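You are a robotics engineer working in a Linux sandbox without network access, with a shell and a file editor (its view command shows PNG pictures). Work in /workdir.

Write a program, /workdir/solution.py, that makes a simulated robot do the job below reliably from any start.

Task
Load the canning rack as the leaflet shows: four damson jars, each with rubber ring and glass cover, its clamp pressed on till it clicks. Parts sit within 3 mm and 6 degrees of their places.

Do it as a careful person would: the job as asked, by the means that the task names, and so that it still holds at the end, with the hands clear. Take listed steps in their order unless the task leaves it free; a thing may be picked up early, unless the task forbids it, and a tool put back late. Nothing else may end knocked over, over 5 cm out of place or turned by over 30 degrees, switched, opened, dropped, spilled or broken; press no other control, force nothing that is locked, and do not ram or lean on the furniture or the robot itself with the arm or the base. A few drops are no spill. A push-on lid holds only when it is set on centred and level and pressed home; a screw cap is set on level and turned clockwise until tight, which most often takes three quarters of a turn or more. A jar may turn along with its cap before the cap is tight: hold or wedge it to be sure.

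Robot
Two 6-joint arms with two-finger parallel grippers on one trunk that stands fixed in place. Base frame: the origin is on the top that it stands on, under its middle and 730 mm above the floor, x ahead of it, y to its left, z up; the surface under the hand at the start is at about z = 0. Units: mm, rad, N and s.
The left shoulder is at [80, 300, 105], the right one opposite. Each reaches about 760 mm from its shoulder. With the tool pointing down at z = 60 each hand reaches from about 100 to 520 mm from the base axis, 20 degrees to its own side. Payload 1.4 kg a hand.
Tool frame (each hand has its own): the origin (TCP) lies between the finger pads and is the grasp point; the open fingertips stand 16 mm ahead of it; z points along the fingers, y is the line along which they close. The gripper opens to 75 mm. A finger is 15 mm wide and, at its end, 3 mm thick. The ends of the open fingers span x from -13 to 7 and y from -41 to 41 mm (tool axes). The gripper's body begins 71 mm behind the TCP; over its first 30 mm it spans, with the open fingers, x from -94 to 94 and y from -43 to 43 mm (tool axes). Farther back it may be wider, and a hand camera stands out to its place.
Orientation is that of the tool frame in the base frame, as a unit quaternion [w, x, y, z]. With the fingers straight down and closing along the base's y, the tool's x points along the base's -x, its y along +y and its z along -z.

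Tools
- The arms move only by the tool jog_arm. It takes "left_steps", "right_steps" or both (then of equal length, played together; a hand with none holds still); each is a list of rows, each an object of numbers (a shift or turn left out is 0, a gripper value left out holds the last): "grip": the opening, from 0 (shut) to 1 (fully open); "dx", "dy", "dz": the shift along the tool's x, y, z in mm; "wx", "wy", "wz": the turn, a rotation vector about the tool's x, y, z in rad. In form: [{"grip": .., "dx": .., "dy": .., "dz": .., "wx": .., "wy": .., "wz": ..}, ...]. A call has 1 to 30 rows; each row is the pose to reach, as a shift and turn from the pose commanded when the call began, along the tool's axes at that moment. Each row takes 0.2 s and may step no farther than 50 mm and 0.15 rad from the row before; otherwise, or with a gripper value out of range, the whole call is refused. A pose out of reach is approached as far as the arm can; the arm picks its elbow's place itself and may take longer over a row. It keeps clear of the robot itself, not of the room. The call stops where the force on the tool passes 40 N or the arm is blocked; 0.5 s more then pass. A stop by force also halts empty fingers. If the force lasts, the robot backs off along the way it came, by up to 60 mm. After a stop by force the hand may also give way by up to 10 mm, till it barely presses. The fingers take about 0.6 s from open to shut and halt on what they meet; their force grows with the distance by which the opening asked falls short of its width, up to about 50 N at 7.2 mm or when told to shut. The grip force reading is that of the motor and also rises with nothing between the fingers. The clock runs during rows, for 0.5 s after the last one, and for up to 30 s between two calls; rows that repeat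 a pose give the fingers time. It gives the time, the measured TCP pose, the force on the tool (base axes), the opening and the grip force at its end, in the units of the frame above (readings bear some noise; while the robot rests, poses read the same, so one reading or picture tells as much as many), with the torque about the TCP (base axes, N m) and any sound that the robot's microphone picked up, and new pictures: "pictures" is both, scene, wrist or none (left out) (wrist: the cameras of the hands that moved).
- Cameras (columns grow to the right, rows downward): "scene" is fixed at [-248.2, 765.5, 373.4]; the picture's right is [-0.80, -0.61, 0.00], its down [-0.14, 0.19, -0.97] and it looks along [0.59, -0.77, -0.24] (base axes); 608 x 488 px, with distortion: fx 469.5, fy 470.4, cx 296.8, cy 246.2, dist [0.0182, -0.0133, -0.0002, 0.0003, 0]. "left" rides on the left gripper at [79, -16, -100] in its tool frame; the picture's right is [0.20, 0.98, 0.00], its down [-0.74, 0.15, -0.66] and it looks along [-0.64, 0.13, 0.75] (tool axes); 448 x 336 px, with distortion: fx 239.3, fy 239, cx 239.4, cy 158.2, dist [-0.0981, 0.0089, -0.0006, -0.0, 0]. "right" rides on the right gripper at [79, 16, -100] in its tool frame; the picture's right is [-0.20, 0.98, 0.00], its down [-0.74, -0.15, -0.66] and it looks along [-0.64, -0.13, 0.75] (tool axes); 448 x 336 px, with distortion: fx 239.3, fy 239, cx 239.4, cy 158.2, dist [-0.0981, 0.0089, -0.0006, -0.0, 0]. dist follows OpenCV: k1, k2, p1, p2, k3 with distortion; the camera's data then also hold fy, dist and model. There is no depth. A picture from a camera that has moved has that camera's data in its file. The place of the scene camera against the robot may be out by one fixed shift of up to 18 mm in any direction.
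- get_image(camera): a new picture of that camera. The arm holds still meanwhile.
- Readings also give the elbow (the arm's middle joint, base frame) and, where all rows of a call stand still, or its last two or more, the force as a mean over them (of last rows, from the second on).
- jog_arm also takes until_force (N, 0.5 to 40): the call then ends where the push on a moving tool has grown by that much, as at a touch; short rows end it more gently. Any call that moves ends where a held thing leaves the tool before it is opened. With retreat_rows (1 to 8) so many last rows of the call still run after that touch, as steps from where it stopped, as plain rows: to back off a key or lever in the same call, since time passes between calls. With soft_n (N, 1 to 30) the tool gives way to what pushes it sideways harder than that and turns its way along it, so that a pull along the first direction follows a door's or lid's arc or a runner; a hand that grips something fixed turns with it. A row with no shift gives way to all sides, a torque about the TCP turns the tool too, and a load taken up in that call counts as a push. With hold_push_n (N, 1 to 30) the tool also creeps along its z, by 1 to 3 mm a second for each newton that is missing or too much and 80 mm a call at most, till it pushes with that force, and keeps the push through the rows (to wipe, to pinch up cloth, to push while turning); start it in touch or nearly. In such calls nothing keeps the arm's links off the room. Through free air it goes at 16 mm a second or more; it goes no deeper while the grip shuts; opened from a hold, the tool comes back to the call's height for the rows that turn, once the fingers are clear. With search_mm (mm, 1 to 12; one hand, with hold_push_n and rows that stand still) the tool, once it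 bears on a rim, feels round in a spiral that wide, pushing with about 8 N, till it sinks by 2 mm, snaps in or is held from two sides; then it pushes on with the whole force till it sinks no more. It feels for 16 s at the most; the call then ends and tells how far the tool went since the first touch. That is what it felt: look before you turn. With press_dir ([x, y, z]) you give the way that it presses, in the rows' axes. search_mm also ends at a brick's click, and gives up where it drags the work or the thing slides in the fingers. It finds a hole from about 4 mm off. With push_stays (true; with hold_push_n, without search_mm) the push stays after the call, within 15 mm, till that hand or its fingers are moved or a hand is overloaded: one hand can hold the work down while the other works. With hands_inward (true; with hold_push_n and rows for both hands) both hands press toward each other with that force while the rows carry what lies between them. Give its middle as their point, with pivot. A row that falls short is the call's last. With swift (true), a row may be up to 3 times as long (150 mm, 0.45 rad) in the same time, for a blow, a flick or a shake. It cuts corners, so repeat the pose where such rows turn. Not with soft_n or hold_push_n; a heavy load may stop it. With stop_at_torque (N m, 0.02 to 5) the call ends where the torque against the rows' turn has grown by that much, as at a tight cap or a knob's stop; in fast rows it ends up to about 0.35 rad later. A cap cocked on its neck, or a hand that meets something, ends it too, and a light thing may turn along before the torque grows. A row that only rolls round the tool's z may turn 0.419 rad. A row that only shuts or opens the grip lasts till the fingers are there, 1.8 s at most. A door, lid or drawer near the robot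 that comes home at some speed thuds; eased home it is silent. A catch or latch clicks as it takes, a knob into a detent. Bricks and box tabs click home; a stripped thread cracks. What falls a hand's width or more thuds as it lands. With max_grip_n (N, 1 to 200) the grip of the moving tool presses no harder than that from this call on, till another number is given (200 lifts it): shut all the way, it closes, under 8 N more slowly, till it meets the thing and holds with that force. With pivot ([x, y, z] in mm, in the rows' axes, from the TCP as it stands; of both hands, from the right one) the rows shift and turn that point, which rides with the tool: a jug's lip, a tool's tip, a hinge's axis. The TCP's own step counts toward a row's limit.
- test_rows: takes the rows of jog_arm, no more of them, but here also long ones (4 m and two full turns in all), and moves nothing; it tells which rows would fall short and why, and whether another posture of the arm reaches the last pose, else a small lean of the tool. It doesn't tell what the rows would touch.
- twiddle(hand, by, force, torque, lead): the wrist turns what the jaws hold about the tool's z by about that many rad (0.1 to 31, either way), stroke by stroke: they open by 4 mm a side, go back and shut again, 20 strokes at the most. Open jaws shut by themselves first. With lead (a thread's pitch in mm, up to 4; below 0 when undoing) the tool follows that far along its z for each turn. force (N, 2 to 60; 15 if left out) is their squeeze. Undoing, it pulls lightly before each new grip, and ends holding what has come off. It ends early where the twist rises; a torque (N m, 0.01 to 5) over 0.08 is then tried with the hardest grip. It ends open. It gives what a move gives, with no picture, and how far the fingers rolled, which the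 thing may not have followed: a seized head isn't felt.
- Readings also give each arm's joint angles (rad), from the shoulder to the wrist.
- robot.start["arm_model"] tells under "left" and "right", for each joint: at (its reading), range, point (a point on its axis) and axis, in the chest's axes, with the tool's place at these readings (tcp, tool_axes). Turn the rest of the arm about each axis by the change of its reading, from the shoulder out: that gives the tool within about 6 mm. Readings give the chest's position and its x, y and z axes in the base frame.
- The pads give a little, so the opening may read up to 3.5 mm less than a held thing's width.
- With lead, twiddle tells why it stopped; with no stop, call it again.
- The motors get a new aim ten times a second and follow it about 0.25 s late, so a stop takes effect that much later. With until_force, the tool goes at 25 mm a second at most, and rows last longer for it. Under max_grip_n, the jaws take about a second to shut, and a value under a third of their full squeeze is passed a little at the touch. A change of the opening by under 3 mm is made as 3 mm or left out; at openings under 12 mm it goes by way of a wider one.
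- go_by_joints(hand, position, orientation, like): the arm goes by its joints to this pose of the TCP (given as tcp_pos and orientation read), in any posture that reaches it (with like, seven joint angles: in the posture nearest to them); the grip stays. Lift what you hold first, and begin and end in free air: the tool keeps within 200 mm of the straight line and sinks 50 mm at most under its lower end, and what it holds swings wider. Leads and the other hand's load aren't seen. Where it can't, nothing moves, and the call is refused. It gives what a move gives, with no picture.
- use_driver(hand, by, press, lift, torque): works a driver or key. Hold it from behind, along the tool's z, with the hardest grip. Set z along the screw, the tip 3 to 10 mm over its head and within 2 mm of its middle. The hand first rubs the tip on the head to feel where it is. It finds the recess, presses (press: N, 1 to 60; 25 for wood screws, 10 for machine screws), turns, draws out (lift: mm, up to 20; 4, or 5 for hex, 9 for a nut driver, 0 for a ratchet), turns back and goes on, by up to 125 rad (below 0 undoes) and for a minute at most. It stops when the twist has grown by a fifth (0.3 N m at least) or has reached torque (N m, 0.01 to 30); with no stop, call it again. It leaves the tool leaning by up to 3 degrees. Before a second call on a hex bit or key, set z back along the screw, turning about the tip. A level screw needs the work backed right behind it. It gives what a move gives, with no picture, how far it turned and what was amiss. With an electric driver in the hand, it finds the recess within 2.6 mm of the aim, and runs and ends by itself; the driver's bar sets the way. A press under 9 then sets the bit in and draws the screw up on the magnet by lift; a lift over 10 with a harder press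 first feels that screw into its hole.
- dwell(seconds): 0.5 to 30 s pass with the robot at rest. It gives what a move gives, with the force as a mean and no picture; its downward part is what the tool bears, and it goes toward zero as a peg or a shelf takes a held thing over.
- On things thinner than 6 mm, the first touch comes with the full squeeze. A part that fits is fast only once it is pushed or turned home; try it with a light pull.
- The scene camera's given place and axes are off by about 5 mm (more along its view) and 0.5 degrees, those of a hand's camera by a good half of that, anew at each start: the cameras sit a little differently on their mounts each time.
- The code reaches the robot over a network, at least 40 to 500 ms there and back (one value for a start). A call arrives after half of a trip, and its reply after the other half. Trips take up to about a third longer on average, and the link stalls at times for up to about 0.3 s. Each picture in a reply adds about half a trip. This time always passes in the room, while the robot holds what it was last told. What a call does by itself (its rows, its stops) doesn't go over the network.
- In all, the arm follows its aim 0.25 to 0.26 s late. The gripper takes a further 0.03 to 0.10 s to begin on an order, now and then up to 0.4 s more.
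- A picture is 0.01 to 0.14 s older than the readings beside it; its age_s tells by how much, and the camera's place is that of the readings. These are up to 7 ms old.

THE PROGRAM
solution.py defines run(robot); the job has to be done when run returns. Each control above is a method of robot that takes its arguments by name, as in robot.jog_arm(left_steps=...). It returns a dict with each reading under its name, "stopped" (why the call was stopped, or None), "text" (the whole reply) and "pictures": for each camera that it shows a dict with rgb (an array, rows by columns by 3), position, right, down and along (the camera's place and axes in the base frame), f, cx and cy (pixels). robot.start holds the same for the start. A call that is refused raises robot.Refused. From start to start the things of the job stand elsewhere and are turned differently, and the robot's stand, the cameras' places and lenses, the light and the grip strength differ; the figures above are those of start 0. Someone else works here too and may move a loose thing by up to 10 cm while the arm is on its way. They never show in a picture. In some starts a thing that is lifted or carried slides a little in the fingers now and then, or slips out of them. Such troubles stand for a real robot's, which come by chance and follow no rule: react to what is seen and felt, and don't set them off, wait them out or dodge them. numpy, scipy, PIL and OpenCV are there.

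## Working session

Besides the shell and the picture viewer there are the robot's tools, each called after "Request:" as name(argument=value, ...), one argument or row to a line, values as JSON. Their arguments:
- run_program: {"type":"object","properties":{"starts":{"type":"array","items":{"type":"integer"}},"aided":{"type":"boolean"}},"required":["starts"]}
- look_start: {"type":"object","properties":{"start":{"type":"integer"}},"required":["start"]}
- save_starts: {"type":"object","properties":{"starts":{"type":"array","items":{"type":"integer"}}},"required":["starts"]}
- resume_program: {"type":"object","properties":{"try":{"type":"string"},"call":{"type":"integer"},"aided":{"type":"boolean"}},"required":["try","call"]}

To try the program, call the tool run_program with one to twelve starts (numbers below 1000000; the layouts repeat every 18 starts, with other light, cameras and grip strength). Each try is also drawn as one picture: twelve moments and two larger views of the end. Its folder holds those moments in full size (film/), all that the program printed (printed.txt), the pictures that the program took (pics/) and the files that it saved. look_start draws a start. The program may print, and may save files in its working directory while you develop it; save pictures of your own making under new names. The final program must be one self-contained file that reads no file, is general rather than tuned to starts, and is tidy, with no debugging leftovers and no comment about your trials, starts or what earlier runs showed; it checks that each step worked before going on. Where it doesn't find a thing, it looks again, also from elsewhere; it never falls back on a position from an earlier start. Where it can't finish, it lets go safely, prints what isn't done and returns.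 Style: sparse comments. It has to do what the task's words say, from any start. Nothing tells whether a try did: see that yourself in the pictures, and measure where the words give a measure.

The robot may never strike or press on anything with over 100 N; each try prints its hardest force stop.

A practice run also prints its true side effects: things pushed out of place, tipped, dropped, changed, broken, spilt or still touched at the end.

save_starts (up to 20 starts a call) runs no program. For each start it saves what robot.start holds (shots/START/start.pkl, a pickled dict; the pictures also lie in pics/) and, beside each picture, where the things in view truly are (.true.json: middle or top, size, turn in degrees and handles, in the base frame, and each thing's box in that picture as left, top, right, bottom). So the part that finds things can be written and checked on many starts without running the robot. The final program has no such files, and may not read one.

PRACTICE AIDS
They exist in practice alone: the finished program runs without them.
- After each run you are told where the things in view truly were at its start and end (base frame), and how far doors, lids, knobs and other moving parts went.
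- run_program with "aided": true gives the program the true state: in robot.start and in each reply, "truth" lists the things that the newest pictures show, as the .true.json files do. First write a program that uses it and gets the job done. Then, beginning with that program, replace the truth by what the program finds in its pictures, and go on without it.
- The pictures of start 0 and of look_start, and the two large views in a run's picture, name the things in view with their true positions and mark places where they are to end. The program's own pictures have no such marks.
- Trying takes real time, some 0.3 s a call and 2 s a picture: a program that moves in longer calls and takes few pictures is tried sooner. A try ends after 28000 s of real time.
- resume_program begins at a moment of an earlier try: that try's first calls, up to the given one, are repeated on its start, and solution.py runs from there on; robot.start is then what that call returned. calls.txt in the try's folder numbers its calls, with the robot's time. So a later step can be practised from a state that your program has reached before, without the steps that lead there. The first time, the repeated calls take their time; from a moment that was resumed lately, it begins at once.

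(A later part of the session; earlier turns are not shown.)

```bash
cd /workdir && cat src/f_things.py src/g_bench.py
```

```text
# ---------------------------------------------------------------- the parts
# Round parts have their frame under their middle, a clamp under the middle of its back.

ORANGE = np.array([.85, -.95, .1])
PURPLE = np.array([.3, -1.3, .4])
GREEN = np.array([-1., 1., 0])
NEAR, FAR, BOTH = 1, -1, 0
FINGERTIP = 15.5


def round_outline(eye, circles, walls):
    """Outline of a turned shape seen from eye; the steps are those on going inwards."""
    parts = []
    for radius, z, side, step in circles:
        rows = along_circle(radius, z, step if eye[2] > z else -step)
        facing = unit(rows[:, :2]) @ eye[:2] - radius
        parts.append(rows[(facing * side >= 0)])
    for radius, low, high, step in walls:
        if norm(eye[:2]) > radius + 8:
            for side in (-1, 1):
                t = np.arctan2(eye[1], eye[0]) + side * np.arccos(radius / norm(eye[:2]))
                ends = [[radius * np.cos(t), radius * np.sin(t), z] for z in (low, high)[::side]]
                parts.append(along_lines(ends, step))
    return np.concatenate(parts)


class Holds:
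    """Ways to take a part: tool frames in the part's frame, with the part's width there and a cost."""

    def __init__(self, rows):
        tips, axes, self.widths, self.costs = map(np.array, zip(*rows))
        self.gaps = np.where(self.widths < 8, 10, np.minimum(self.widths + 18, OPENING))
        self.frames = frame(tips - FINGERTIP * axes[..., 2], axes)

    def picked(self, indices):
        holds = copy(self)
        holds.__dict__ = {name: values[indices] for name, values in vars(self).items()}
        return holds

    def varied(self, shallower):
        """These holds, followed by some that lean a little otherwise or go less deep."""
        changes = np.array([frame([0, 0, FINGERTIP - back], about(1, np.radians(lean))) @ frame([0, 0, -FINGERTIP])
                            for back, lean in product((0, shallower), (0, -4, 4, -8, 8, -12, 12))])
        holds = self.picked(np.tile(np.arange(len(self.costs)), len(changes)))
        holds.frames = (self.frames @ changes[:, None]).reshape(-1, 4, 4)
        holds.costs[len(self.costs):] += 1
        return holds


class Thing:
    turns, fine_turns = (frame(R=about(2, np.arange(n) * 2 * np.pi / n)) for n in (24, 360))
    strict, decoys, reach, drop, on_stand = .7, 1, 15, 0., False

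    def __init__(self, T):
        self.T = T
        self.cup = self.hold = self.width = None
        self.failures = 0

    @property
    def centre(self):
        return np.array([0, 0, (self.low + self.high) / 2])

    @property
    def middle(self):
        return apply(self.T, [self.centre])[0]

    @property
    def tilt(self):
        return angle_between(self.T[:3, 2], UP)

    @property
    def level(self):
        return abs(wrap(self.tilt, 90)) < 4

    @property
    def on_rack(self):
        """Whether it lies on one of the rack's jars."""
        return self.hold is None and self.middle[2] > 75

    @property
    def foot(self):
        """The middle of its underside, in the frame of the tool that holds it."""
        return apply(inv(self.hold), [[0, 0, self.low]])[0]

    @property
    def corners(self):
        return np.r_[circle(self.radius, self.low, 12), circle(self.radius, self.high, 12)]

    @property
    def skin(self):
        return np.concatenate([circle(self.radius - .8, z, 24) for z in (self.low, self.centre[2], self.high)])

    def apart(self, A, B):
        """About how far (mm) it would move from one frame to another, its symmetry aside."""
        C = inv(A) @ B
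        axes = [1, 0, 1] if len(self.turns) == 2 else [0, 0, 1]
        spin = np.abs(np.abs(rot(C).diagonal()) * [1, 0, 0] + rot(C).diagonal() * [0, 0, 1] - 1) @ axes
        return norm(apply(C, [self.centre])[0] - self.centre) + self.radius * np.sqrt(2 * spin)

    def outline(self, view, T):
        return self.seen_from(apply(inv(T), [pos(view.camera)])[0])

    def score(self, view, T):
        return edge_score(view, self.outline(view, T), T[None], strict=self.strict)[0]

    def solid(self):
        return Solid(self.T, self.low, self.high, self.radius)

    def resting(self, place, R):
        """Its frame when turned by R, with its middle over a point and its lowest corner on that point's level."""
        p = np.asarray(place, float) - R @ self.centre
        p[..., 2] = np.asarray(place)[..., 2] - (self.corners @ R.swapaxes(-1, -2))[..., 2].min(-1)
        return frame(p, R)


def spun(count, R, lift=0, span=360):
    return [(about(2, np.radians(span * k / count)) @ R, lift) for k in range(count)]


def jar_holds():
    for lean in (0, 10, 20, 30):
        R = tool_axes(0, lean)
        yield [0, 0, 60] + 14 * R[:, 2], R, 57, 0
    for lean in (-135, -112, -90, -68, -55, -50, -45, -40, -35, -20, 35, 40, 45, 50, 55, 68, 90, 112, 135):
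        R = tool_axes(0, lean)
        yield [0, 0, 42 if abs(lean) < 60 else 34] + 11 * R[:, 2], R, 57, .3


class Jar(Thing):
    name, low, high, radius = 'jar', 0., 70., 29.
    holds, mass, squeeze = Holds(jar_holds()), .15, 40
    sure, slack = .28, [2, .4, 2.5, .5, 4, 0]
    rests = np.r_[[np.eye(3)], about(2, np.arange(8) * np.pi / 4) @ about(1, np.radians(88))]
    postures, leans = spun(1, np.eye(3)) + spun(30, rests[1]), (14,)
    usual_level, faint, likely = 45., .03, .25
    seat, sunk, standoff, plain, allowed = 0., CUP_HEIGHT, 6., .3, (3.5, 2, 4)

    def seen_from(self, eye):
        slant = angle_between(eye - [0, 0, 50], UP)
        circles = []
        if slant > 32:
            circles += [(27.3, 58, NEAR, -PURPLE * np.sign(eye[2] - 58))]
        if slant > 38:
            circles += [(26.2, 1.4, NEAR if eye[2] > 1 else FAR, PURPLE)]
        if slant < 68:
            circles += [(19.2, 70, NEAR, PURPLE), (19.9, 61.5, FAR, PURPLE), (26.8, 58, FAR, PURPLE)]
        return round_outline(eye, circles, [(26.2, 4, 56, PURPLE)] * int(slant > 38))

    def score(self, view, T):
        """With the faint glass of the flange, which tells the mouth from the bottom."""
        eye = apply(inv(T), [pos(view.camera)])[0]
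        side = FAR if eye[2] > 65 else NEAR
        glass = round_outline(eye, [(29, 65, side, GREEN)] + [(22, 70, side, GREEN)] * int(eye[2] > 20), [(29, 58, 65, GREEN)])
        return super().score(view, T) + .7 * edge_score(view, glass, T[None])[0]


def ring_holds():
    for lean, outer in product((0, 12, 24, 34), (-1, 1)):
        yield [0, 25.75 * outer, -2 + lean / 17], tool_axes(0, lean), 5.5, lean / 30
    for lean, outer in product((0, 10, 20), (-1, 1)):
        yield [0, 25.75 * outer, .1 + lean / 9], tool_axes(0, lean), 5.5, 4 + lean / 10


class Ring(Thing):
    name, low, high, radius = 'ring', 0., 2.5, 28.5
    holds, mass, squeeze = Holds(ring_holds()), 0, 12
    sure, slack = .33, [2.5, 1, 2, 7, 8, 7]
    rests = about(1, np.array([0.]))
    postures, leans = spun(1, rests[0]) + spun(1, rests[0], 14) + spun(8, about(1, .24)) + spun(12, about(1, .49)), ()
    usual_level, faint, likely = 22., .004, .35
    seat, sunk, drop, standoff, plain, allowed = 65., 0., 10., 4., .4, (3.3, 1.2, 3)

    @property
    def on_stand(self):
        return self.tilt < 12 and 23 < self.middle[2] < 32

    def resting(self, place, R):
        return shifted(super().resting(place, R), 2.5 * UP)

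    def seen_from(self, eye):
        under, over = (0, 2.5) if eye[2] > 1 else (2.5, 0)
        return round_outline(eye, [(28.5, under, NEAR, ORANGE), (28.5, over, FAR, ORANGE),
                                   (23, over, NEAR, -ORANGE), (23, under, FAR, -ORANGE)], [])


def cover_holds():
    for lean in (0, 10, 20, 30, 40):
        R = tool_axes(0, lean)
        yield [0, 0, 6] + (4.5 - lean / 10) * R[:, 2], R, 57.5, lean / 60


class Cover(Thing):
    name, low, high, radius = 'cover', 0., 11., 29.
    holds, mass, squeeze = Holds(cover_holds()), .04, 30
    sure, slack = .3, [2, .4, 2, 1, 4, 0]
    rests = about(1, np.array([0.]))
    postures, leans = spun(1, rests[0]) + spun(1, rests[0], 11) + spun(8, about(1, .3)), ()
    usual_level, faint, likely = 26., .003, .25
    seat, sunk, standoff, plain, allowed = 67., 2.5, 5.5, .42, (2.8, .8, 4)

    def seen_from(self, eye):
        under, over = (0, 10) if eye[2] > 5 else (10, 0)
        if self.on_rack:
            return round_outline(eye, [(29, 9.3, FAR, GREEN)], [])
        return round_outline(eye, [(29, under, NEAR, GREEN), (29, over, FAR, GREEN)], [(29, 1, 9, GREEN)])


def clamp_sheets():
    side = np.array([[32.5, -23.5], [30.3, -19], [30.7, .6]])
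    side = np.r_[side, side[::-1] * [-1, 1]]
    sheets = [[[a[0], -7, a[1]], [a[0], 7, a[1]], [b[0], 7, b[1]], [b[0], -7, b[1]]] for a, b in zip(side, side[1:])]
    sheets += [[[28.2, y, .6], [23.3, y, 9.5], [-23.3, y, 9.5], [-28.2, y, .6]] for y in (-6.6, 6.6)]
    edges = [along_lines([[x, y, z] for x, z in side], spacing=2) for y in (-7, 7)]
    edges += [along_lines(sheet, spacing=2) for sheet in sheets[5:]]
    edges += [along_lines([[x, -7, z], [x, 7, z]], spacing=2) for x, z in side[[0, 2, 3, 5]]]
    return np.array(sheets, float), np.concatenate(edges)


def clamp_holds():
    for size, side in product((0, 12, 24, 36, 54, 70, 90, 110, 126, 132, 138, 144, 160, 180), (-1, 1)):
        if side > 0 or size % 180:
            R = tool_axes(90, side * size)
            yield [0, 0, -9] + 4 * abs(np.cos(np.radians(2 * size))) * R[:, 2], R, 63, .3
    for size in (-126, -110, -90, -70, -54, 54, 70, 90, 110, 126):
        R = tool_axes(90, size)
        yield [0, 0, -9] + (4 * abs(np.cos(np.radians(2 * size))) - 4) * R[:, 2], R, 63, 3
    for size, side in product((38, 42, 46, 52), (-1, 1)):
        yield [0, 0, -4.5], tool_axes(90, side * size), 63, .5
    for lean in (-24, -12, 0, 12, 24, 36):
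        R = tool_axes(0, lean)
        yield [0, 0, 2 + abs(lean) / 10], R, 14, 0
    for lean, side in product((-36, -24, 0, 12, 24, 36, 44), (-1, 1)):
        R = about(0, side * np.pi / 2) @ tool_axes(0, lean)
        yield [0, 0, 4.8] + 4 * abs(np.cos(np.radians(2 * lean))) * R[:, 2], R, 10, 1


class Clamp(Thing):
    name, low, high, radius = 'clamp', -23.5, 9.5, 33.
    holds, mass, squeeze = Holds(clamp_holds()), 0, 35
    sure, slack = .3, [2, .5, 2, 1, 2, 1]
    turns = fine_turns = frame(R=about(2, np.array([0, np.pi])))
    rests = np.array([R for R, _ in spun(6, np.eye(3), 0, 180) + spun(12, about(0, np.pi / 2)) + spun(4, about(0, np.pi), 0, 180)])
    postures = spun(30, about(0, np.pi / 2)) + spun(15, np.eye(3), 0, 180) + spun(15, about(0, np.pi), 0, 180)
    leans, strict, decoys, reach = (13, 26), 1.6, 6, 24
    usual_level, faint, likely = 18., .01, .25
    seat, sunk, standoff, plain, allowed = 77., 23.5, 9., .3, (4.5, 3, 7)
    sheets, edges = clamp_sheets()
    skin = edges[::2, :3]
    corners = np.array([[x * s, y, z] for x, z in ((32.7, -23.5), (31.2, 1.2), (23.3, 9.5)) for s in (-1, 1) for y in (-7, 7)])

    def seen_from(self, eye):
        points = self.edges[:, :3]
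        rays = unit(eye - points)
        normals = unit(np.cross(self.sheets[:, 1] - self.sheets[:, 0], self.sheets[:, 2] - self.sheets[:, 1]))
        far = np.sum((self.sheets[:, 0] - points[:, None]) * normals, -1) / (rays @ normals.T + 1e-9)
        hits = points[:, None] + far[..., None] * rays[:, None]
        inwards = unit(np.cross(normals[:, None], np.roll(self.sheets, -1, 1) - self.sheets))
        inside = np.all(np.sum((hits[:, :, None] - self.sheets) * inwards, -1) > -.5, -1)
        return self.edges[~np.any(inside & (far > 2), 1) & (norm(np.cross(rays, self.edges[:, 3:6])) > .3)]

    def solid(self):
        return Solid(self.T, self.low, self.high, 0, (32.5, 7))


# ---------------------------------------------------------------- the bench

BOARD_HALF = (165., 462.)


class Bench:
    """The robot with what it knows of the things before it."""

    def __init__(self, robot):
        self.arms = [Arm(robot, 'left'), Arm(robot, 'right')]
        self.rng = np.random.default_rng(1)
        self.rack = None
        self.things, self.fixtures = [], []
        self.unknown_height = 100.
        self.sightings = []

    def other(self, arm):
        return self.arms[arm is self.arms[0]]

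    @property
    def furniture(self):
        """The robot's mast and feet, and the leaflet."""
        solids = [Solid(frame([15, 0, 0]), 0, 70, 55), Solid(frame(MAST[0], aligning(UP, MAST[1] - MAST[0])), 0, 900, 32)]
        solids += [Solid(arm.nominal_base, -105, -101, 0, (40, 102)) for arm in self.arms]
        if self.rack is None:
            return solids + [Solid(frame([800, 0, 0]), 0, 300, 0, (290, 900))]
        foot = self.rack @ frame([BOARD_HALF[0] + 8, 345, -PLATE_Z], about(1, .61))
        return solids + [Solid(foot @ frame([90, 0, 0]), -20, 335, 0, (90, 228))]

    def solids(self, skip=()):
        solids = [Solid(frame(), -500, self.unknown_height, 3000)] + self.furniture
        if self.rack is not None:
            solids.append(Solid(self.rack, -100, BOARD_Z - PLATE_Z, 0, BOARD_HALF))
            solids.append(Solid(self.rack, -8, CUP_HEIGHT, PLATE_RADIUS))
            solids += [Solid(self.rack @ frame([0, y, 0]), 0, 56 - PLATE_Z, 0, (32, 6)) for y in (-110, 110)]
        return solids + self.fixtures + [thing.solid() for thing in self.things if thing not in skip]

    def space(self, arm, skip=(), gap=None, held=None):
        other = self.other(arm)
        return Space(arm, self.solids(skip), arm_balls(other, other.parked, OPENING), gap, held)

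    def travel(self, arm, goal, space=None, speed=35.):
        """Through free air to the given joint angles."""
        other = self.other(arm)
        space = space or self.space(arm)
        space = Space(arm, space.solids, arm_balls(other, other.angles, other.gap), space.gap, space.held)
        for _ in range(3):
            path = space.route(arm.angles, goal, self.rng)
            if path is None:
                raise Trouble('no clear way')
            arm.aim = None
            if arm.follow(path[1:] if len(path) > 1 else path, speed):
                return
        raise Trouble('the arm was stopped on its way')

    def park(self, arm):
        if np.abs(arm.angles - arm.parked).max() > .1:
            self.travel(arm, arm.parked)

    def vantages(self, arm, target, distance, slant=40., spread=(50, 25), count=3000, margin=25):
        """Joint poses from which the camera has the target in the clear part of its picture."""
        rng = self.rng
        heading, lean = rng.uniform(0, 2 * np.pi, count), np.radians(slant) * np.sqrt(rng.uniform(0, 1, count))
        ray = np.c_[np.sin(lean) * np.cos(heading), np.sin(lean) * np.sin(heading), -np.cos(lean)]
        aim = unit(np.c_[rng.uniform(-1, 1, (count, 2)) * spread / 239 + [-.04, -.33], np.ones(count)])
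        R = turn(ray * rng.uniform(0, 2 * np.pi, (count, 1))) @ aligning(aim, ray)
        a = arm.solve(frame(target - ray * rng.uniform(*distance, (count, 1)), R) @ inv(arm.mount))
        a = a[(arm.room(a) > .08) & (np.abs(a[:, 4]) < .8)][:300]
        return a[self.space(arm).clearance(a) > margin] if len(a) else a

    def look_from(self, arm, choices):
        """A view from the first of the joint poses that the arm can get to."""
        for a in choices[:5]:
            try:
                self.travel(arm, a)
                return arm.look()
            except Trouble:
                continue
        return None

    def views_of(self, points, distance, times, slant=35.):
        """Views that show each of some points a few times, from different sides."""
        poses, owners, eyes, shown = [], [], [], []
        for arm in self.arms:
            targets = points[self.rng.integers(len(points), size=6000)]
            a = self.vantages(arm, targets, distance, slant, count=len(targets))
            cameras = forward(arm.base, a) @ arm.mount
            view = arm.view or arm.look()
            poses += list(a)
            owners += [arm] * len(a)
            eyes += list(pos(cameras))
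            shown += list(view.open_at(view.project(apply(inv(cameras), points), np.eye(4))))
        if not poses:
            return []
        rays = np.array(eyes)[:, None] - points
        worth = np.array(shown) * np.clip((1.45 * distance[1] - norm(rays)) / (.45 * distance[1]), 0, 1)
        rays, need, picked = unit(rays), np.full(len(points), float(times)), []
        while len(picked) < 40:
            gain = np.minimum(worth, need) @ need
            k = gain.argmax()
            if gain[k] < max(.4, len(points) / 60):
                break
            picked.append(k)
            need = np.maximum(need - worth[k], 0)
            worth = worth * np.minimum(norm(rays - rays[k]) / .6 + (worth[k] < .3), 1)
        views = []
        for arm in sorted(self.arms, key=lambda arm: -norm(arm.angles - arm.parked)):
            own = [poses[k] for k in picked if owners[k] is arm]
            if own:
                self.park(self.other(arm))
                views += self.tour(arm, own)
        return views

    def tour(self, arm, poses):
        views = []
        while poses:
            a = poses.pop(int(np.argmin(norm(poses - arm.angles))))
            views += filter(None, [self.look_from(arm, [a])])
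        return views

    def ground(self, step, margin):
        """A grid over the board and the table round it."""
        reach = np.array(BOARD_HALF) + margin
        points = apply(self.rack, [[x, y, 0] for x, y in product(*(np.arange(-r, r + 1, step) for r in reach))])
        near = np.min([norm(points - pos(arm.base)) for arm in self.arms], 0) < 680
        return points[near & (points[:, 0] > 50) & np.all([s.distance(points + [0, 0, 40]) > 0 for s in self.furniture], 0)]

    def note_rack(self, view):
        T = sight_rack(view, self.rack)
        if T is not None:
            self.sightings.append((view, inv(view.camera) @ T))
        return T

    def find_rack(self, arm):
        for x, y in product((360, 260, 460), (0, 180, -180, 360, -360)):
            choices = self.vantages(arm, np.array([x, y, PLATE_Z]), (230, 300))
            view = self.look_from(arm, choices[np.argsort(norm(choices - arm.angles))])
            T = view and sight_rack(view)
            if T is not None:
                return max((T @ frame(R=about(2, k * np.pi / 2)) for k in range(4)), key=lambda F: F[0, 0])
        return None

    def tune(self):
        """Find the rack, and by it each arm's errors."""
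        for arm in self.arms[::-1]:
            self.park(arm)
        views = []
        for arm in self.arms:
            if self.rack is None:
                T = self.find_rack(arm)
                if T is None:
                    self.park(arm)
                    continue
                self.rack = frame([T[0, 3], T[1, 3], PLATE_Z], about(2, np.arctan2(T[1, 0], T[0, 0])))
            choices = self.vantages(arm, pos(self.rack), (190, 290), 45)
            picked = [choices[np.argmin(norm(choices - arm.angles))]]
            while len(picked) < 7:
                apart = norm((choices[:, None] - picked) * [1, 2, 2, 1.5, 1, .5]).min(1)
                picked.append(choices[np.argsort(-apart)[len(choices) // 20]])
            own = self.tour(arm, picked)
            arm.mount, share = find_mount(own)
            for view in own:
                view.update()
                self.note_rack(view)
            self.rack, error = calibrate(self.arms, self.sightings, self.rack)
            say('tune', arm.side, share, len(self.sightings), error, pos(self.rack), np.degrees(arm.offsets))
            self.park(arm)
            views += own
        for view in views:
            view.update()
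        return views
```

```bash
cd /workdir && cat src/h_find.py src/h_plan.py
```

```text
# ------------------------------------------------------------ finding things

MAP_STEP = 2.5


def seek(thing, views, T, spread, pivot, count=1200):
    """The frame near T at which a part's outline best fits the views, and the share of it that does.

    spread is as for fit_outline."""
    rng = np.random.default_rng(0)
    spread = np.diag(spread) if np.ndim(spread) == 1 else spread
    outlines = [thing.outline(view, T) for view in views]
    best = np.zeros((1, spread.shape[1]))
    for size, blur in ((1.2, 2), (.45, 1.3), (.2, 1)):
        x = np.r_[best, best[rng.integers(len(best), size=count)] + rng.normal(0, size, (count, best.shape[1]))]
        frames = moved(T, x @ spread.T, pivot)
        scores = np.mean([edge_score(view, outline, frames, blur) for view, outline in zip(views, outlines)], 0)
        order, best = np.argsort(.006 * np.sum(x * x, 1) - scores), []
        for k in order[:200]:
            if len(best) < 8 and all(norm(x[k] - b) > size for b in best):
                best.append(x[k])
        best = np.array(best)
    fits = [fit_outline(views, thing.outline, T, spread, (2.5, 2, 1.5), pivot, spread @ x, .08) for x in best[:3]]
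    return max(zip(fits, best), key=lambda f: f[0][1] - .005 * f[1] @ f[1])[0]


def blurred(image, mm):
    return cv2.GaussianBlur(image, (0, 0), mm / MAP_STEP)


def hoop(radius, width):
    g = np.arange(-18, 19) * MAP_STEP
    weights = np.exp(-((np.hypot(g, g[:, None]) - radius) / width) ** 2)
    return weights / weights.sum()


def likeness(kind, colour, seen):
    """A map that peaks where a part of some kind may lie, from one picture laid flat on the bench."""
    r, g, b = np.moveaxis(colour, -1, 0)
    if kind is Jar:
        return blurred(np.clip(np.minimum(r - g, b - g + .1), 0, .4) * seen, 13)
    if kind is Ring:
        return cv2.filter2D(np.clip(np.minimum(r - g - .25, g - b), 0, .3) * seen, -1, hoop(25.7, 5.5) - hoop(25.7, 11))
    if kind is Cover:
        return cv2.filter2D(np.clip(g - r, -.05, .2) * seen, -1, hoop(25, 5.5) - hoop(25, 11))
    x, y = np.gradient(r + g + b)
    weight = cv2.erode(seen, np.ones((3, 3))) / (x * x + y * y + .1)
    xx, xy, yy = (blurred(v * weight, 13) for v in (x * x, x * y, y * y))
    return cv2.filter2D((xx + yy) / 2 - np.hypot((xx - yy) / 2, xy), -1, hoop(24, 14))


def clear_views(views, point, count):
    """The nearest views that have most of a point's surroundings in sight."""
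    def merit(view):
        return np.mean(view.open_at(view.project(point + circle(28, 0, 12)))) ** 3 / norm(pos(view.camera) - point)

    return sorted((view for view in views if merit(view) > 1 / 1000), key=merit)[-count:]


class Finder(Bench):
    def floor(self, points):
        own = (points - pos(self.rack)) @ rot(self.rack)
        level = BOARD_Z * np.all(np.abs(own[..., :2]) < BOARD_HALF, -1)
        level = np.where(norm(own[..., :2]) < PLATE_RADIUS, PLATE_Z, level)
        for thing in self.things:
            if thing.cup is not None:
                top = thing.T[2, 3] + (Ring.seat if isinstance(thing, Jar) else thing.high)
                level = np.maximum(level, top * (norm((points - thing.middle)[..., :2]) < thing.radius))
        return level

    def unobstructed(self, view, sought=None):
        """A view without the known parts, other than a sought one and those that it may lie on."""
        for thing in self.things:
            if sought is None or (thing is not sought and norm((thing.middle - sought.middle)[:2]) > 55):
                view = view.without(apply(thing.T, thing.corners))
        return view

    def balance(self, views):
        """Takes the board's colour as each camera's grey."""
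        points = self.ground(20, -20) + [0, 0, BOARD_Z - PLATE_Z]
        for arm in self.arms:
            pixels = [(view, view.project(points)) for view in views if view.arm is arm]
            arm.tint = np.median(np.concatenate([sample(view.log, uv)[view.open_at(uv)] for view, uv in pixels]), 0)

    def spots(self, kind, views, count, level=None):
        """The likeliest places for a kind of part, leaving out those of parts already known."""
        axes = (np.arange(-half - 150, half + 150, MAP_STEP) for half in BOARD_HALF)
        own = np.stack(np.meshgrid(*axes, [0], indexing='ij'), -1)[:, :, 0]
        points = apply(self.rack, own)
        points[..., 2] = kind.usual_level if level is None else level
        fixed = self.furniture + self.fixtures * (kind is Clamp)
        taken = [(solid, z, 12) for solid in fixed for z in (2, 22)]
        taken += [(thing.solid(), thing.middle[2], 8) for thing in self.things]
        free = np.all([solid.distance(points * [1, 1, 0] + [0, 0, z]) > margin for solid, z, margin in taken], 0)
        beyond = np.max(np.abs(own[..., :2]) - BOARD_HALF, -1)
        plain = free & ((kind is not Clamp) | ((np.abs(beyond) > 4) & (beyond < 125)))
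        total, weight = np.zeros(free.shape), 1.
        for view in views:
            uv = view.project(points)
            seen = (view.open_at(uv) & (norm(points - pos(view.camera)) < 450)).astype(np.float32)
            if seen.any():
                total += likeness(kind, sample(view.log, uv) - view.arm.tint.astype(np.float32), seen * plain)
                weight += blurred(seen, 13)
        merit = free * (beyond < 108) * total / weight * np.where(norm(own) < PLATE_RADIUS + 25, .25, 1)
        places = []
        while len(places) < count and merit.max() > kind.faint:
            places.append(points[np.unravel_index(merit.argmax(), merit.shape)])
            merit = merit * (norm(points - places[-1]) > 38)
        return places

    def edges_near(self, place, reach):
        """Directions along the board's edges near a place, with the board to their left."""
        own = apply(inv(self.rack), [place])[0]
        return [np.cross(UP, self.rack[:3, k] * np.sign(own[k])) for k in (0, 1) if abs(abs(own[k]) - BOARD_HALF[k]) < reach]

    def postures(self, kind, place):
        """Turns and lifts with which a part may lie at a place, also leaning on the board's edge."""
        leans = [turn(edge * np.radians(lean)) for edge in self.edges_near(place, 42) for lean in kind.leans]
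        return kind.postures + [(lean @ R, 0) for lean in leans for R, lift in kind.postures if not lift]

    def doubt(self, thing, mm):
        """By how much a resting part may be off the frame that it is thought to have."""
        spin = 0 if thing.tilt < 4 and not isinstance(thing, Clamp) else 20 if isinstance(thing, Ring) else 4
        if thing.level and not self.edges_near(thing.middle, 25):
            return [mm, mm, .6, .2, .2, spin]
        return [mm, mm, 1.5, 4, 4, spin]

    def recognise(self, kind, place, views, reach):
        """The part of some kind that best fits the views near a place, its score, and that of its best rival."""
        thing, views = kind(frame(place)), clear_views(views, place, 6)
        if not views:
            return thing, 0., 0.
        steps = np.arange(-reach, reach + 1, 3.)
        places = np.array([place + [x, y, 0] for x, y in product(steps, steps) if np.hypot(x, y) <= reach + 1])
        found = []
        for R, lift in self.postures(kind, place):
            frames = frame(places - R @ thing.centre, R)
            skin = apply(frames, thing.skin)
            frames[:, 2, 3] += (self.floor(skin) - skin[..., 2]).max(1) + lift
            middle, scores = frames[len(frames) // 2], 0
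            for view in views:
                blur = round(1000 / norm(place - pos(view.camera))) / 2
                outline = thing.outline(view, middle)[::2]
                uv, normals = place_outline(view, outline, middle)
                ends = view.project(apply(frames, [thing.centre]))
                scores = scores + support(view, outline, uv + ends - ends[len(ends) // 2], normals, blur)
            found.append((scores.max(), frames[scores.argmax()]))
        fits = []
        for _, T in sorted(found, key=lambda f: -f[0]):
            if len(fits) < 5 and all(thing.apart(T, F) > 6 for F, _, _ in fits):
                fits.append((T, *self.refine(thing, views, T)))
        _, thing.T, score = max(fits, key=lambda f: f[2])
        return thing, score, max([s for _, T, s in fits if thing.apart(T, thing.T) > 7], default=0.)

    def refine(self, thing, views, T):
        thing.T = T
        T, _ = seek(thing, views, T, self.doubt(thing, 2), thing.middle, 300)
        return T, np.mean([thing.score(view, T) for view in views])

    def close_views(self, thing):
        return self.views_of(thing.middle + circle(35, 0, 6), (175, 215), 3, 50)

    def inspect(self, thing, margin=0.):
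        """Finds from close by how a part lies; tells whether it is there."""
        views, place = [], thing.middle
        for _ in range(2):
            views += [self.unobstructed(view, thing) for view in self.close_views(thing)]
            seen, score, rival = self.recognise(type(thing), place, views, 21)
            say('inspect', thing.name, len(views), score, rival, seen.middle, seen.tilt, TRUTH(seen, self.arms[0], 0, 1))
            if score > thing.likely + .08 and (score > rival + .08 or isinstance(thing, (Ring, Cover))):
                break
        if score > thing.likely + margin:
            thing.T = seen.T
        return score > thing.likely + margin


# ----------------------------------------------------------------- planning

RELAY_COST = 2.5


def way_out(tools):
    """The direction nearest to straight up in which open fingers slide off a part."""
    closing = tools[..., :3, 1]
    return unit(UP - closing[..., 2:] * closing)


def held_balls(thing):
    """Balls that fill a held part, in the tool's frame."""
    points = apply(inv(thing.hold), np.r_[thing.corners, [thing.centre]])
    return np.c_[points, np.r_[np.zeros(len(points) - 1), min(thing.radius, (thing.high - thing.low) / 2)]]


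class Planner(Finder):
    def effort(self, arm, tools, gap, skip, leeway=0):
        """How awkward each tool frame is for an arm; infinite where it can't be had."""
        a, over = arm.solve(tools), arm.solve(shifted(tools, 30 * way_out(tools)))
        room = np.minimum(arm.room(a), arm.room(over) + .02)
        can = (room > .03 - .02 * leeway) & (tools[..., 2, 2] < -.45)
        cost = np.full(room.shape, np.inf)
        if can.any():
            space = self.space(arm, skip, gap)
            clear, a = np.minimum(space.clearance(a[can]), space.clearance(over[can]) - 3), a[can]
            cost[can] = np.where(clear > -.5 - leeway, (angle_between(tools[can][:, :3, 2], -UP) / 50) ** 2 + .5 * a[:, 4] ** 2
                                 + .08 * a[:, 5] ** 2 + 2 * np.exp(-room[can] / .07) + np.exp(-clear / 2)
                                 + 2 * np.exp(-body_distance(arm, a) / 20), np.inf)
        for tool in arm.shunned:
            cost += 3 * ((norm(pos(tools) - pos(tool)) < 25) & (np.sum(rot(tools) * rot(tool), (-1, -2)) > 2.9))
        return cost

    def ways(self, arm, thing, frames, leeway=0):
        """For a part at each of some frames and for each hold: the least effort, and the tool frame for it."""
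        holds = thing.holds
        tools = frames[:, None, None] @ thing.turns[:, None] @ holds.frames
        cost = np.empty(tools.shape[:3])
        for gap, k in product(set(holds.gaps), range(len(frames))):
            own = holds.gaps == gap
            cost[k][:, own] = self.effort(arm, tools[k][:, own], gap, [thing], leeway)
        best = cost.argmin(1)
        return cost.min(1) + holds.costs / 2, tools[np.arange(len(frames))[:, None], best, np.arange(best.shape[1])]

    def taking(self, thing, leeway=0):
        """By arm and hold, the effort of taking a part and the tool frame for it."""
        T = shifted(thing.T, 14 * UP * thing.on_stand)
        costs, tools = map(np.array, zip(*(self.ways(arm, thing, T[None], leeway) for arm in self.arms)))
        return costs[:, 0], tools[:, 0]

    def tight_taking(self, thing):
        """As taking, but adds the best of many more holds if none of the usual ones will do."""
        usual = thing.holds = type(thing).holds
        costs, tools = self.taking(thing)
        if costs.min() < 4:
            return costs, tools
        thing.holds = usual.varied(min(2, (thing.high - thing.low) / 5))
        costs, tools = self.taking(thing, 1.3)
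        best = np.r_[:len(usual.costs), np.argsort(costs.min(0))[:12]]
        thing.holds = thing.holds.picked(best)
        return costs[:, best], tools[:, best]

    def seating(self, thing, goal):
        """By arm and hold, the effort of setting a part at its goal."""
        costs = np.array([self.ways(arm, thing, goal[None])[0][0] for arm in self.arms])
        if isinstance(thing, Clamp):
            costs[:, angle_between(thing.holds.frames[:, :3, 2], -UP) > 37] = np.inf
        return costs

    def free_places(self, thing, count=8):
        """Well spread places on the board with room for a hand around them."""
        grid = apply(self.rack, list(product(np.arange(-120, 121, 15), np.arange(-420, 421, 15), [BOARD_Z - PLATE_Z])))
        solids = self.solids([thing])
        room = np.min([s.distance(grid + [0, 0, 12]) for s in solids if s.distance(grid + [0, 0, 60]).max() > 200], 0)
        merit = np.minimum(room, 85) - norm(grid[:, :2] - [280, 0]) / 25
        places = []
        while len(places) < count and np.any(room > 46):
            places.append(grid[np.argmax(np.where(room > 46, merit, -np.inf))])
            room = np.where(norm(grid - places[-1]) < 75, 0, room)
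        return np.array(places).reshape(-1, 3)

    def plan(self, thing, goal, direct=True):
        """The first move that brings a part to its goal: arm, hold, tool frame, and where it is put down."""
        (first, tools), last = self.tight_taking(thing), self.seating(thing, goal)
        total, stops = np.where(direct, first + last, np.inf)[:, None], [goal]
        if total.min() > RELAY_COST + 1 and first.min() < np.inf:
            relays = np.array([thing.resting(place, R) for place in self.free_places(thing) for R in thing.rests])
            if len(relays):
                at = np.array([self.ways(arm, thing, relays)[0] for arm in self.arms])
                onward = RELAY_COST + (at + last[:, None]).min((0, 2))
                between = (at[:, :, None] + at[:, None]).min((0, 3))
                for _ in range(2):
                    onward = np.minimum(onward, RELAY_COST + (between + onward).min(1))
                total = np.concatenate([total, first[:, None] + at + onward[:, None]], 1)
                stops += list(relays)
        side, stop, hold = np.unravel_index(total.argmin(), total.shape)
        if np.isinf(total.min()):
            raise Trouble(f'no way to take the {thing.name} there')
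        return self.arms[side], hold, tools[side, hold], None if stop == 0 else stops[stop]
```

```bash
cd /workdir && cat src/i_hands.py
```

```text
# ------------------------------------------------------- taking and placing

SLIDE = (6, 0, 7, 0, 12, 0)


def in_hand(thing, view):
    """The hold as the camera shows it, and how well that fits."""
    start, pivot, axes = view.tool @ inv(thing.hold), apply(view.tool, [[0, 0, 10]])[0], np.kron(np.eye(2), rot(view.tool))
    firm, slid = (seek(thing, [view], start, axes * slack, pivot) for slack in (thing.slack, np.maximum(thing.slack, SLIDE)))
    T, share = slid if slid[1] > firm[1] + .14 else firm
    if slid[1] > firm[1] + .14: say('SLID', firm[1], slid[1])
    return inv(T) @ view.tool, share


class Hands(Planner):
    def hover(self, arm, tool, space, rise):
        """Brings the hand to a pose over a tool frame, no higher than it can reach."""
        for part in (1, .85, .7):
            over = shifted(tool, part * rise * way_out(tool))
            a = arm.solve(over)
            if arm.room(a) > -.02 and space.clearance(a) > 0:
                self.park(self.other(arm))
                try:
                    self.travel(arm, a, space)
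                finally:
                    arm.aim = tool
                arm.settle(over, across=2.5, height=3, tilt=2, tries=2)
                return over
        arm.shunned.append(tool)
        raise Trouble('no room for the hand')

    def depth_in(self, thing, tool):
        """How far the open fingers have to rise to clear a part."""
        up = way_out(tool)
        tips = apply(tool, [[x, 0, FINGERTIP] for x in (-6.5, 6.5)])
        return (apply(thing.T, thing.corners) @ up).max() - (tips @ up).min()

    def approach(self, arm, thing, tool, gap):
        """Brings open fingers to a tool frame at a part, going by a look from just above."""
        hold = inv(thing.T) @ tool
        if abs(arm.gap - gap) > 3:
            arm.grip(gap)
        depth = min(self.depth_in(thing, tool), thing.high - thing.low + 8)
        self.hover(arm, tool, self.space(arm), depth + 20)
        view = arm.look()
        T, share = seek(thing, [view], thing.T, self.doubt(thing, 3), thing.middle)
        say('locate', thing.name, share, 'moved', pos(T) - pos(thing.T), 'to', pos(T))
        note('fit', n=view.n, kind=thing.name, T=T)
        if share < thing.sure:
            raise Missing(f'the {thing.name} is not there')
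        change, thing.T = inv(thing.T) @ T, T
        tool = T @ hold
        if norm(pos(change)) > 5 or norm(turn_vec(rot(change))) > .15 or np.isinf(self.effort(arm, tool[None], gap, [thing], 2)):
            raise Moved(f'the {thing.name} lies otherwise')
        self.descend(arm, tool, depth)
        return tool, depth

    def descend(self, arm, tool, depth):
        for left in (depth + 3, depth / 2, 0):
            goal = shifted(tool, left * way_out(tool))
            free = arm.straight(goal, 10)
            if free:
                arm.settle(goal, (0, 0, 10), across=.9, height=1.2 if left == 0 else 2.5, tilt=1.5, tries=6)
            if not free or (norm(arm.force) > TOUCH and norm(pos(goal) - pos(arm.pose)) > 2.5):
                say('blocked', left, pos(goal) - pos(arm.pose), arm.force, arm.torque)
                raise Trouble('the hand met something')
        arm.ease()

    def take(self, arm, thing, k, tool):
        """Grips a part by one of its holds."""
        tool, depth = self.approach(arm, thing, tool, thing.holds.gaps[k])
        if isinstance(thing, Ring) and thing.T[2, 3] - self.floor(thing.middle) < 2 and thing.level:
            arm.sink(3.5, touching=True)
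            arm.ease()
            tool = shifted(tool, UP * (pos(arm.pose) - pos(tool)))
        off = inv(tool) @ arm.pose
        thing.width = thing.holds.widths[k]
        arm.grip(0, thing.squeeze)
        say('shut', arm.gap, 'off', pos(off), np.degrees(turn_vec(rot(off))), TRUTH(thing, arm))
        if abs(arm.gap - thing.width) > 2.5 + thing.width / 20:
            self.let_go(arm, thing.holds.gaps[k], depth + 15)
            raise Missing(f'the fingers missed the {thing.name}')
        thing.hold = inv(thing.T) @ tool @ frame(pos(off) * [1, 0, 1], about(1, turn_vec(rot(off))[1]))
        arm.held = thing

    def let_go(self, arm, gap, rise):
        arm.ease()
        if arm.held:
            arm.held.hold = arm.held = None
        if abs(arm.gap - gap) > 1:
            arm.grip(gap)
        if rise:
            self.rise(arm, rise)

    def rise(self, arm, height):
        for part in (1, .6, .3):
            goal = shifted(arm.pose, part * height * way_out(arm.pose))
            if np.all(arm.room(arm.line(arm.pose, goal)[1:]) > -.05):
                return arm.straight(goal, 10)

    def setting(self, arm, thing, goal, near=None):
        """The tool frame that sets a held part at its goal, if need be with the part a little askew."""
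        for askew in (0, 2, 4, 7, 10):
            leans = moved(goal, np.c_[np.zeros((8, 3)), circle(askew, 0, 8)], pos(goal))[:8 if askew else 1]
            tools = (leans[:, None] @ (thing.turns if near is None else thing.fine_turns) @ thing.hold).reshape(-1, 4, 4)
            change = 0 if near is None else norm(turn_vec(rot(tools) @ rot(near).T))
            if near is not None:
                tools, change = tools[np.argsort(change)[:150]], np.sort(change)[:150]
            cost = self.effort(arm, tools, arm.gap + 8, [thing], 3) + 8 * change
            if cost.min() < np.inf:
                return tools[cost.argmin()]
        raise Trouble(f'the {thing.name} lies awkwardly in the hand')

    def as_seen(self, view, goal, otherwise=None):
        """A frame on the rack, corrected by where a view has the rack."""
        T = track_rack(view.without_held(), self.rack)
        if T is None:
            return goal if otherwise is None else otherwise
        return shifted(goal, pos(T @ inv(self.rack) @ goal) - pos(goal))

    def line_up(self, arm, thing, goal, on_rack=False):
        """Hovers with a held part over its goal; returns the tool frame that will set it there."""
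        tool = self.setting(arm, thing, goal)
        for _ in range(3):
            self.hover(arm, tool, self.space(arm, [thing], held=held_balls(thing)), thing.sunk * on_rack + 22)
            view = arm.look()
            seen, share = in_hand(thing, view)
            off = inv(thing.hold) @ seen
            say('in hand', share, pos(off), np.degrees(turn_vec(rot(off))), 'gap', arm.gap, 'at', (view.tool @ inv(seen) @ np.r_[thing.centre, 1])[:3], TRUTH(thing, arm))
            note('fit', n=view.n, kind=thing.name, T=view.tool @ inv(seen))
            if share > thing.sure:
                thing.hold = seen
            before, tool = tool, self.setting(arm, thing, self.as_seen(view, goal) if on_rack else goal, tool)
            if norm(turn_vec(rot(tool) @ rot(before).T)) < .08 and norm(pos(tool) - pos(before)) < 8:
                break
        return tool

    def lower(self, arm, thing, tool, goal=None):
        """Lowers a held part that is lined up; returns by how much it stays too high.

        With a goal on the rack, the aim is corrected once more from just above."""
        def height():
            return (apply(arm.pose, [thing.foot]) - apply(tool, [thing.foot]))[0, 2]

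        sunk = 0. if goal is None else thing.sunk
        start = arm.above(shifted(tool, sunk * UP), 4.5)
        arm.straight(shifted(start, 2 * UP), 8)
        if goal is not None:
            arm.settle(start, thing.foot, across=1.5, height=2, tilt=1.5, tries=4)
            aimed = tool @ inv(thing.hold)
            shift = pos(self.as_seen(arm.look(), goal, aimed)) - pos(aimed)
            say('second look', shift)
            start, tool = shifted(start, shift), shifted(tool, shift)
        ok = arm.settle(start, thing.foot, across=.5, height=1.3, tilt=1.5, tries=18)
        say('entry', ok, apply(arm.pose, [thing.foot])[0] - apply(start, [thing.foot])[0], 'want', pos(tool @ inv(thing.hold)), TRUTH(thing, arm))
        if norm(arm.force) < TOUCH:
            arm.sink(height() - sunk + 2.5, touching=True)
        if sunk > 7 and norm(arm.force) < TOUCH:
            arm.straight(shifted(tool, (sunk - 7) * UP), 6, touching=True)
            say('probe', height() - sunk + 7, arm.force)
        if sunk and norm(arm.force) < TOUCH and (sunk < 7 or height() < sunk - 2.5):
            arm.straight(shifted(tool, -2.5 * UP), 6, touching=True)
        say('down', apply(arm.pose, [thing.foot])[0] - apply(tool, [thing.foot])[0], arm.force, TRUTH(thing, arm))
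        thing.T = tool @ inv(thing.hold)
        return height()

    def put(self, arm, thing, rest):
        """Lowers a held part onto the bench; tells whether it got down."""
        return self.lower(arm, thing, self.line_up(arm, thing, rest)) < 7.5

    def release(self, arm):
        self.let_go(arm, min(arm.gap + (6 if arm.gap < 8 else 14), OPENING), self.depth_in(arm.held, arm.pose) + 20)

    def unseat(self, ring, goal):
        """Tips a ring over its stand's boss, which leaves no room for a finger inside it."""
        choices = []
        for arm, k, flip, lean in product(self.arms, range(4), (0, 180), (-15, 0, 15)):
            axes = rot(self.rack) @ about(2, k * np.pi / 2)
            R = axes @ tool_axes(0, lean, flip)
            tool = frame(ring.middle - 8.5 * R[:, 2], R)
            tipped, leaning = (frame(ring.middle + axes @ [0, -10.3, lift], axes @ about(0, np.radians(tilt)))
                               for lift, tilt in ((5, 15), (0, 28)))
            tipped = tipped @ inv(frame(ring.middle, axes)) @ tool
            leaning = leaning @ frame(-ring.centre)
            cost = self.effort(arm, np.array([tool, tipped]), OPENING, [ring]).sum()
            if cost < np.inf:
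                first, last = self.ways(arm, ring, np.array([leaning, goal]))[0]
                cost += np.min(first + np.minimum(last, 2 * RELAY_COST))
            choices.append((cost, arm, tool, tipped, leaning, axes[:, 1]))
        cost, arm, tool, tipped, leaning, raised = min(choices, key=lambda c: c[0])
        say('unseat', cost, arm.side, raised)
        if np.isinf(cost):
            raise Trouble('no way to take the ring')
        before = ring.middle
        self.approach(arm, ring, tool, OPENING)
        arm.grip(55, 6)
        tipped = shifted(tipped, pos(arm.pose) - pos(tool))
        arm.straight(shifted(tipped, 10.3 * raised), 6)
        arm.settle(shifted(tipped, 10.3 * raised), (0, 0, 8.5), across=2.5, height=1.2, tilt=2.5, tries=2)
        say('tipped', arm.gap, TRUTH(ring, arm))
        arm.straight(tipped, 2, touching=True)
        say('shifted', arm.gap, pos(arm.pose) - pos(tipped), TRUTH(ring, arm))
        self.let_go(arm, OPENING, 30)
        ring.T = shifted(leaning, ring.middle - before)
        if not self.inspect(ring):
            raise Missing('the ring is not there')

    def fetch(self, thing, goal, direct=True):
        """Gets a part into a hand that can set it at its goal, putting it down on the way if no one hold will do.

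        If it is not to go there directly, it is left where it is first put down."""
        for _ in range(12):
            try:
                if thing.on_stand:
                    self.unseat(thing, goal)
                    continue
                arm, k, tool, stop = self.plan(thing, goal, direct)
                say('---', thing.name, thing.middle, arm.side, 'hold', k, 'lean', angle_between(tool[:3, 2], -UP), 'stop', None if stop is None else (pos(stop), angle_between(stop[:3, 2], UP)))
                self.take(arm, thing, k, tool)
            except Moved:
                continue
            arm.straight(shifted(arm.pose, 25 * way_out(tool)), 10)
            if stop is None:
                return arm
            if not self.put(arm, thing, stop):
                self.fixtures.append(Solid(frame(pos(stop) * [1, 1, 0]), 0, 35, 25))
                raise Trouble(f'something is in the way of the {thing.name}')
            self.release(arm)
            if isinstance(thing, Ring) and not self.inspect(thing):
                raise Missing('the ring is not there')
            if not direct:
                return None
        raise Trouble(f'the {thing.name} did not get there')

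    def set_aside(self, arm):
        """Puts down what a hand still holds, on a free place if it can."""
        thing = arm.held
        self.rise(arm, 30)
        rests = [thing.resting(place, R) for place in self.free_places(thing) for R in thing.rests]
        costs = [self.effort(arm, rest @ thing.turns @ thing.hold, arm.gap + 14, [thing]).min() for rest in rests]
        for k in [k for k in np.argsort(costs)[:3] if costs[k] < np.inf]:
            try:
                if self.put(arm, thing, rests[k]):
                    return self.release(arm)
                arm.ease()
                self.rise(arm, 30)
            except Trouble:
                if not arm.held:
                    raise
        arm.sink(min(arm.pose[2, 3], 150), until_force=10.)
        thing.T = arm.pose @ inv(thing.hold)
        self.release(arm)
```

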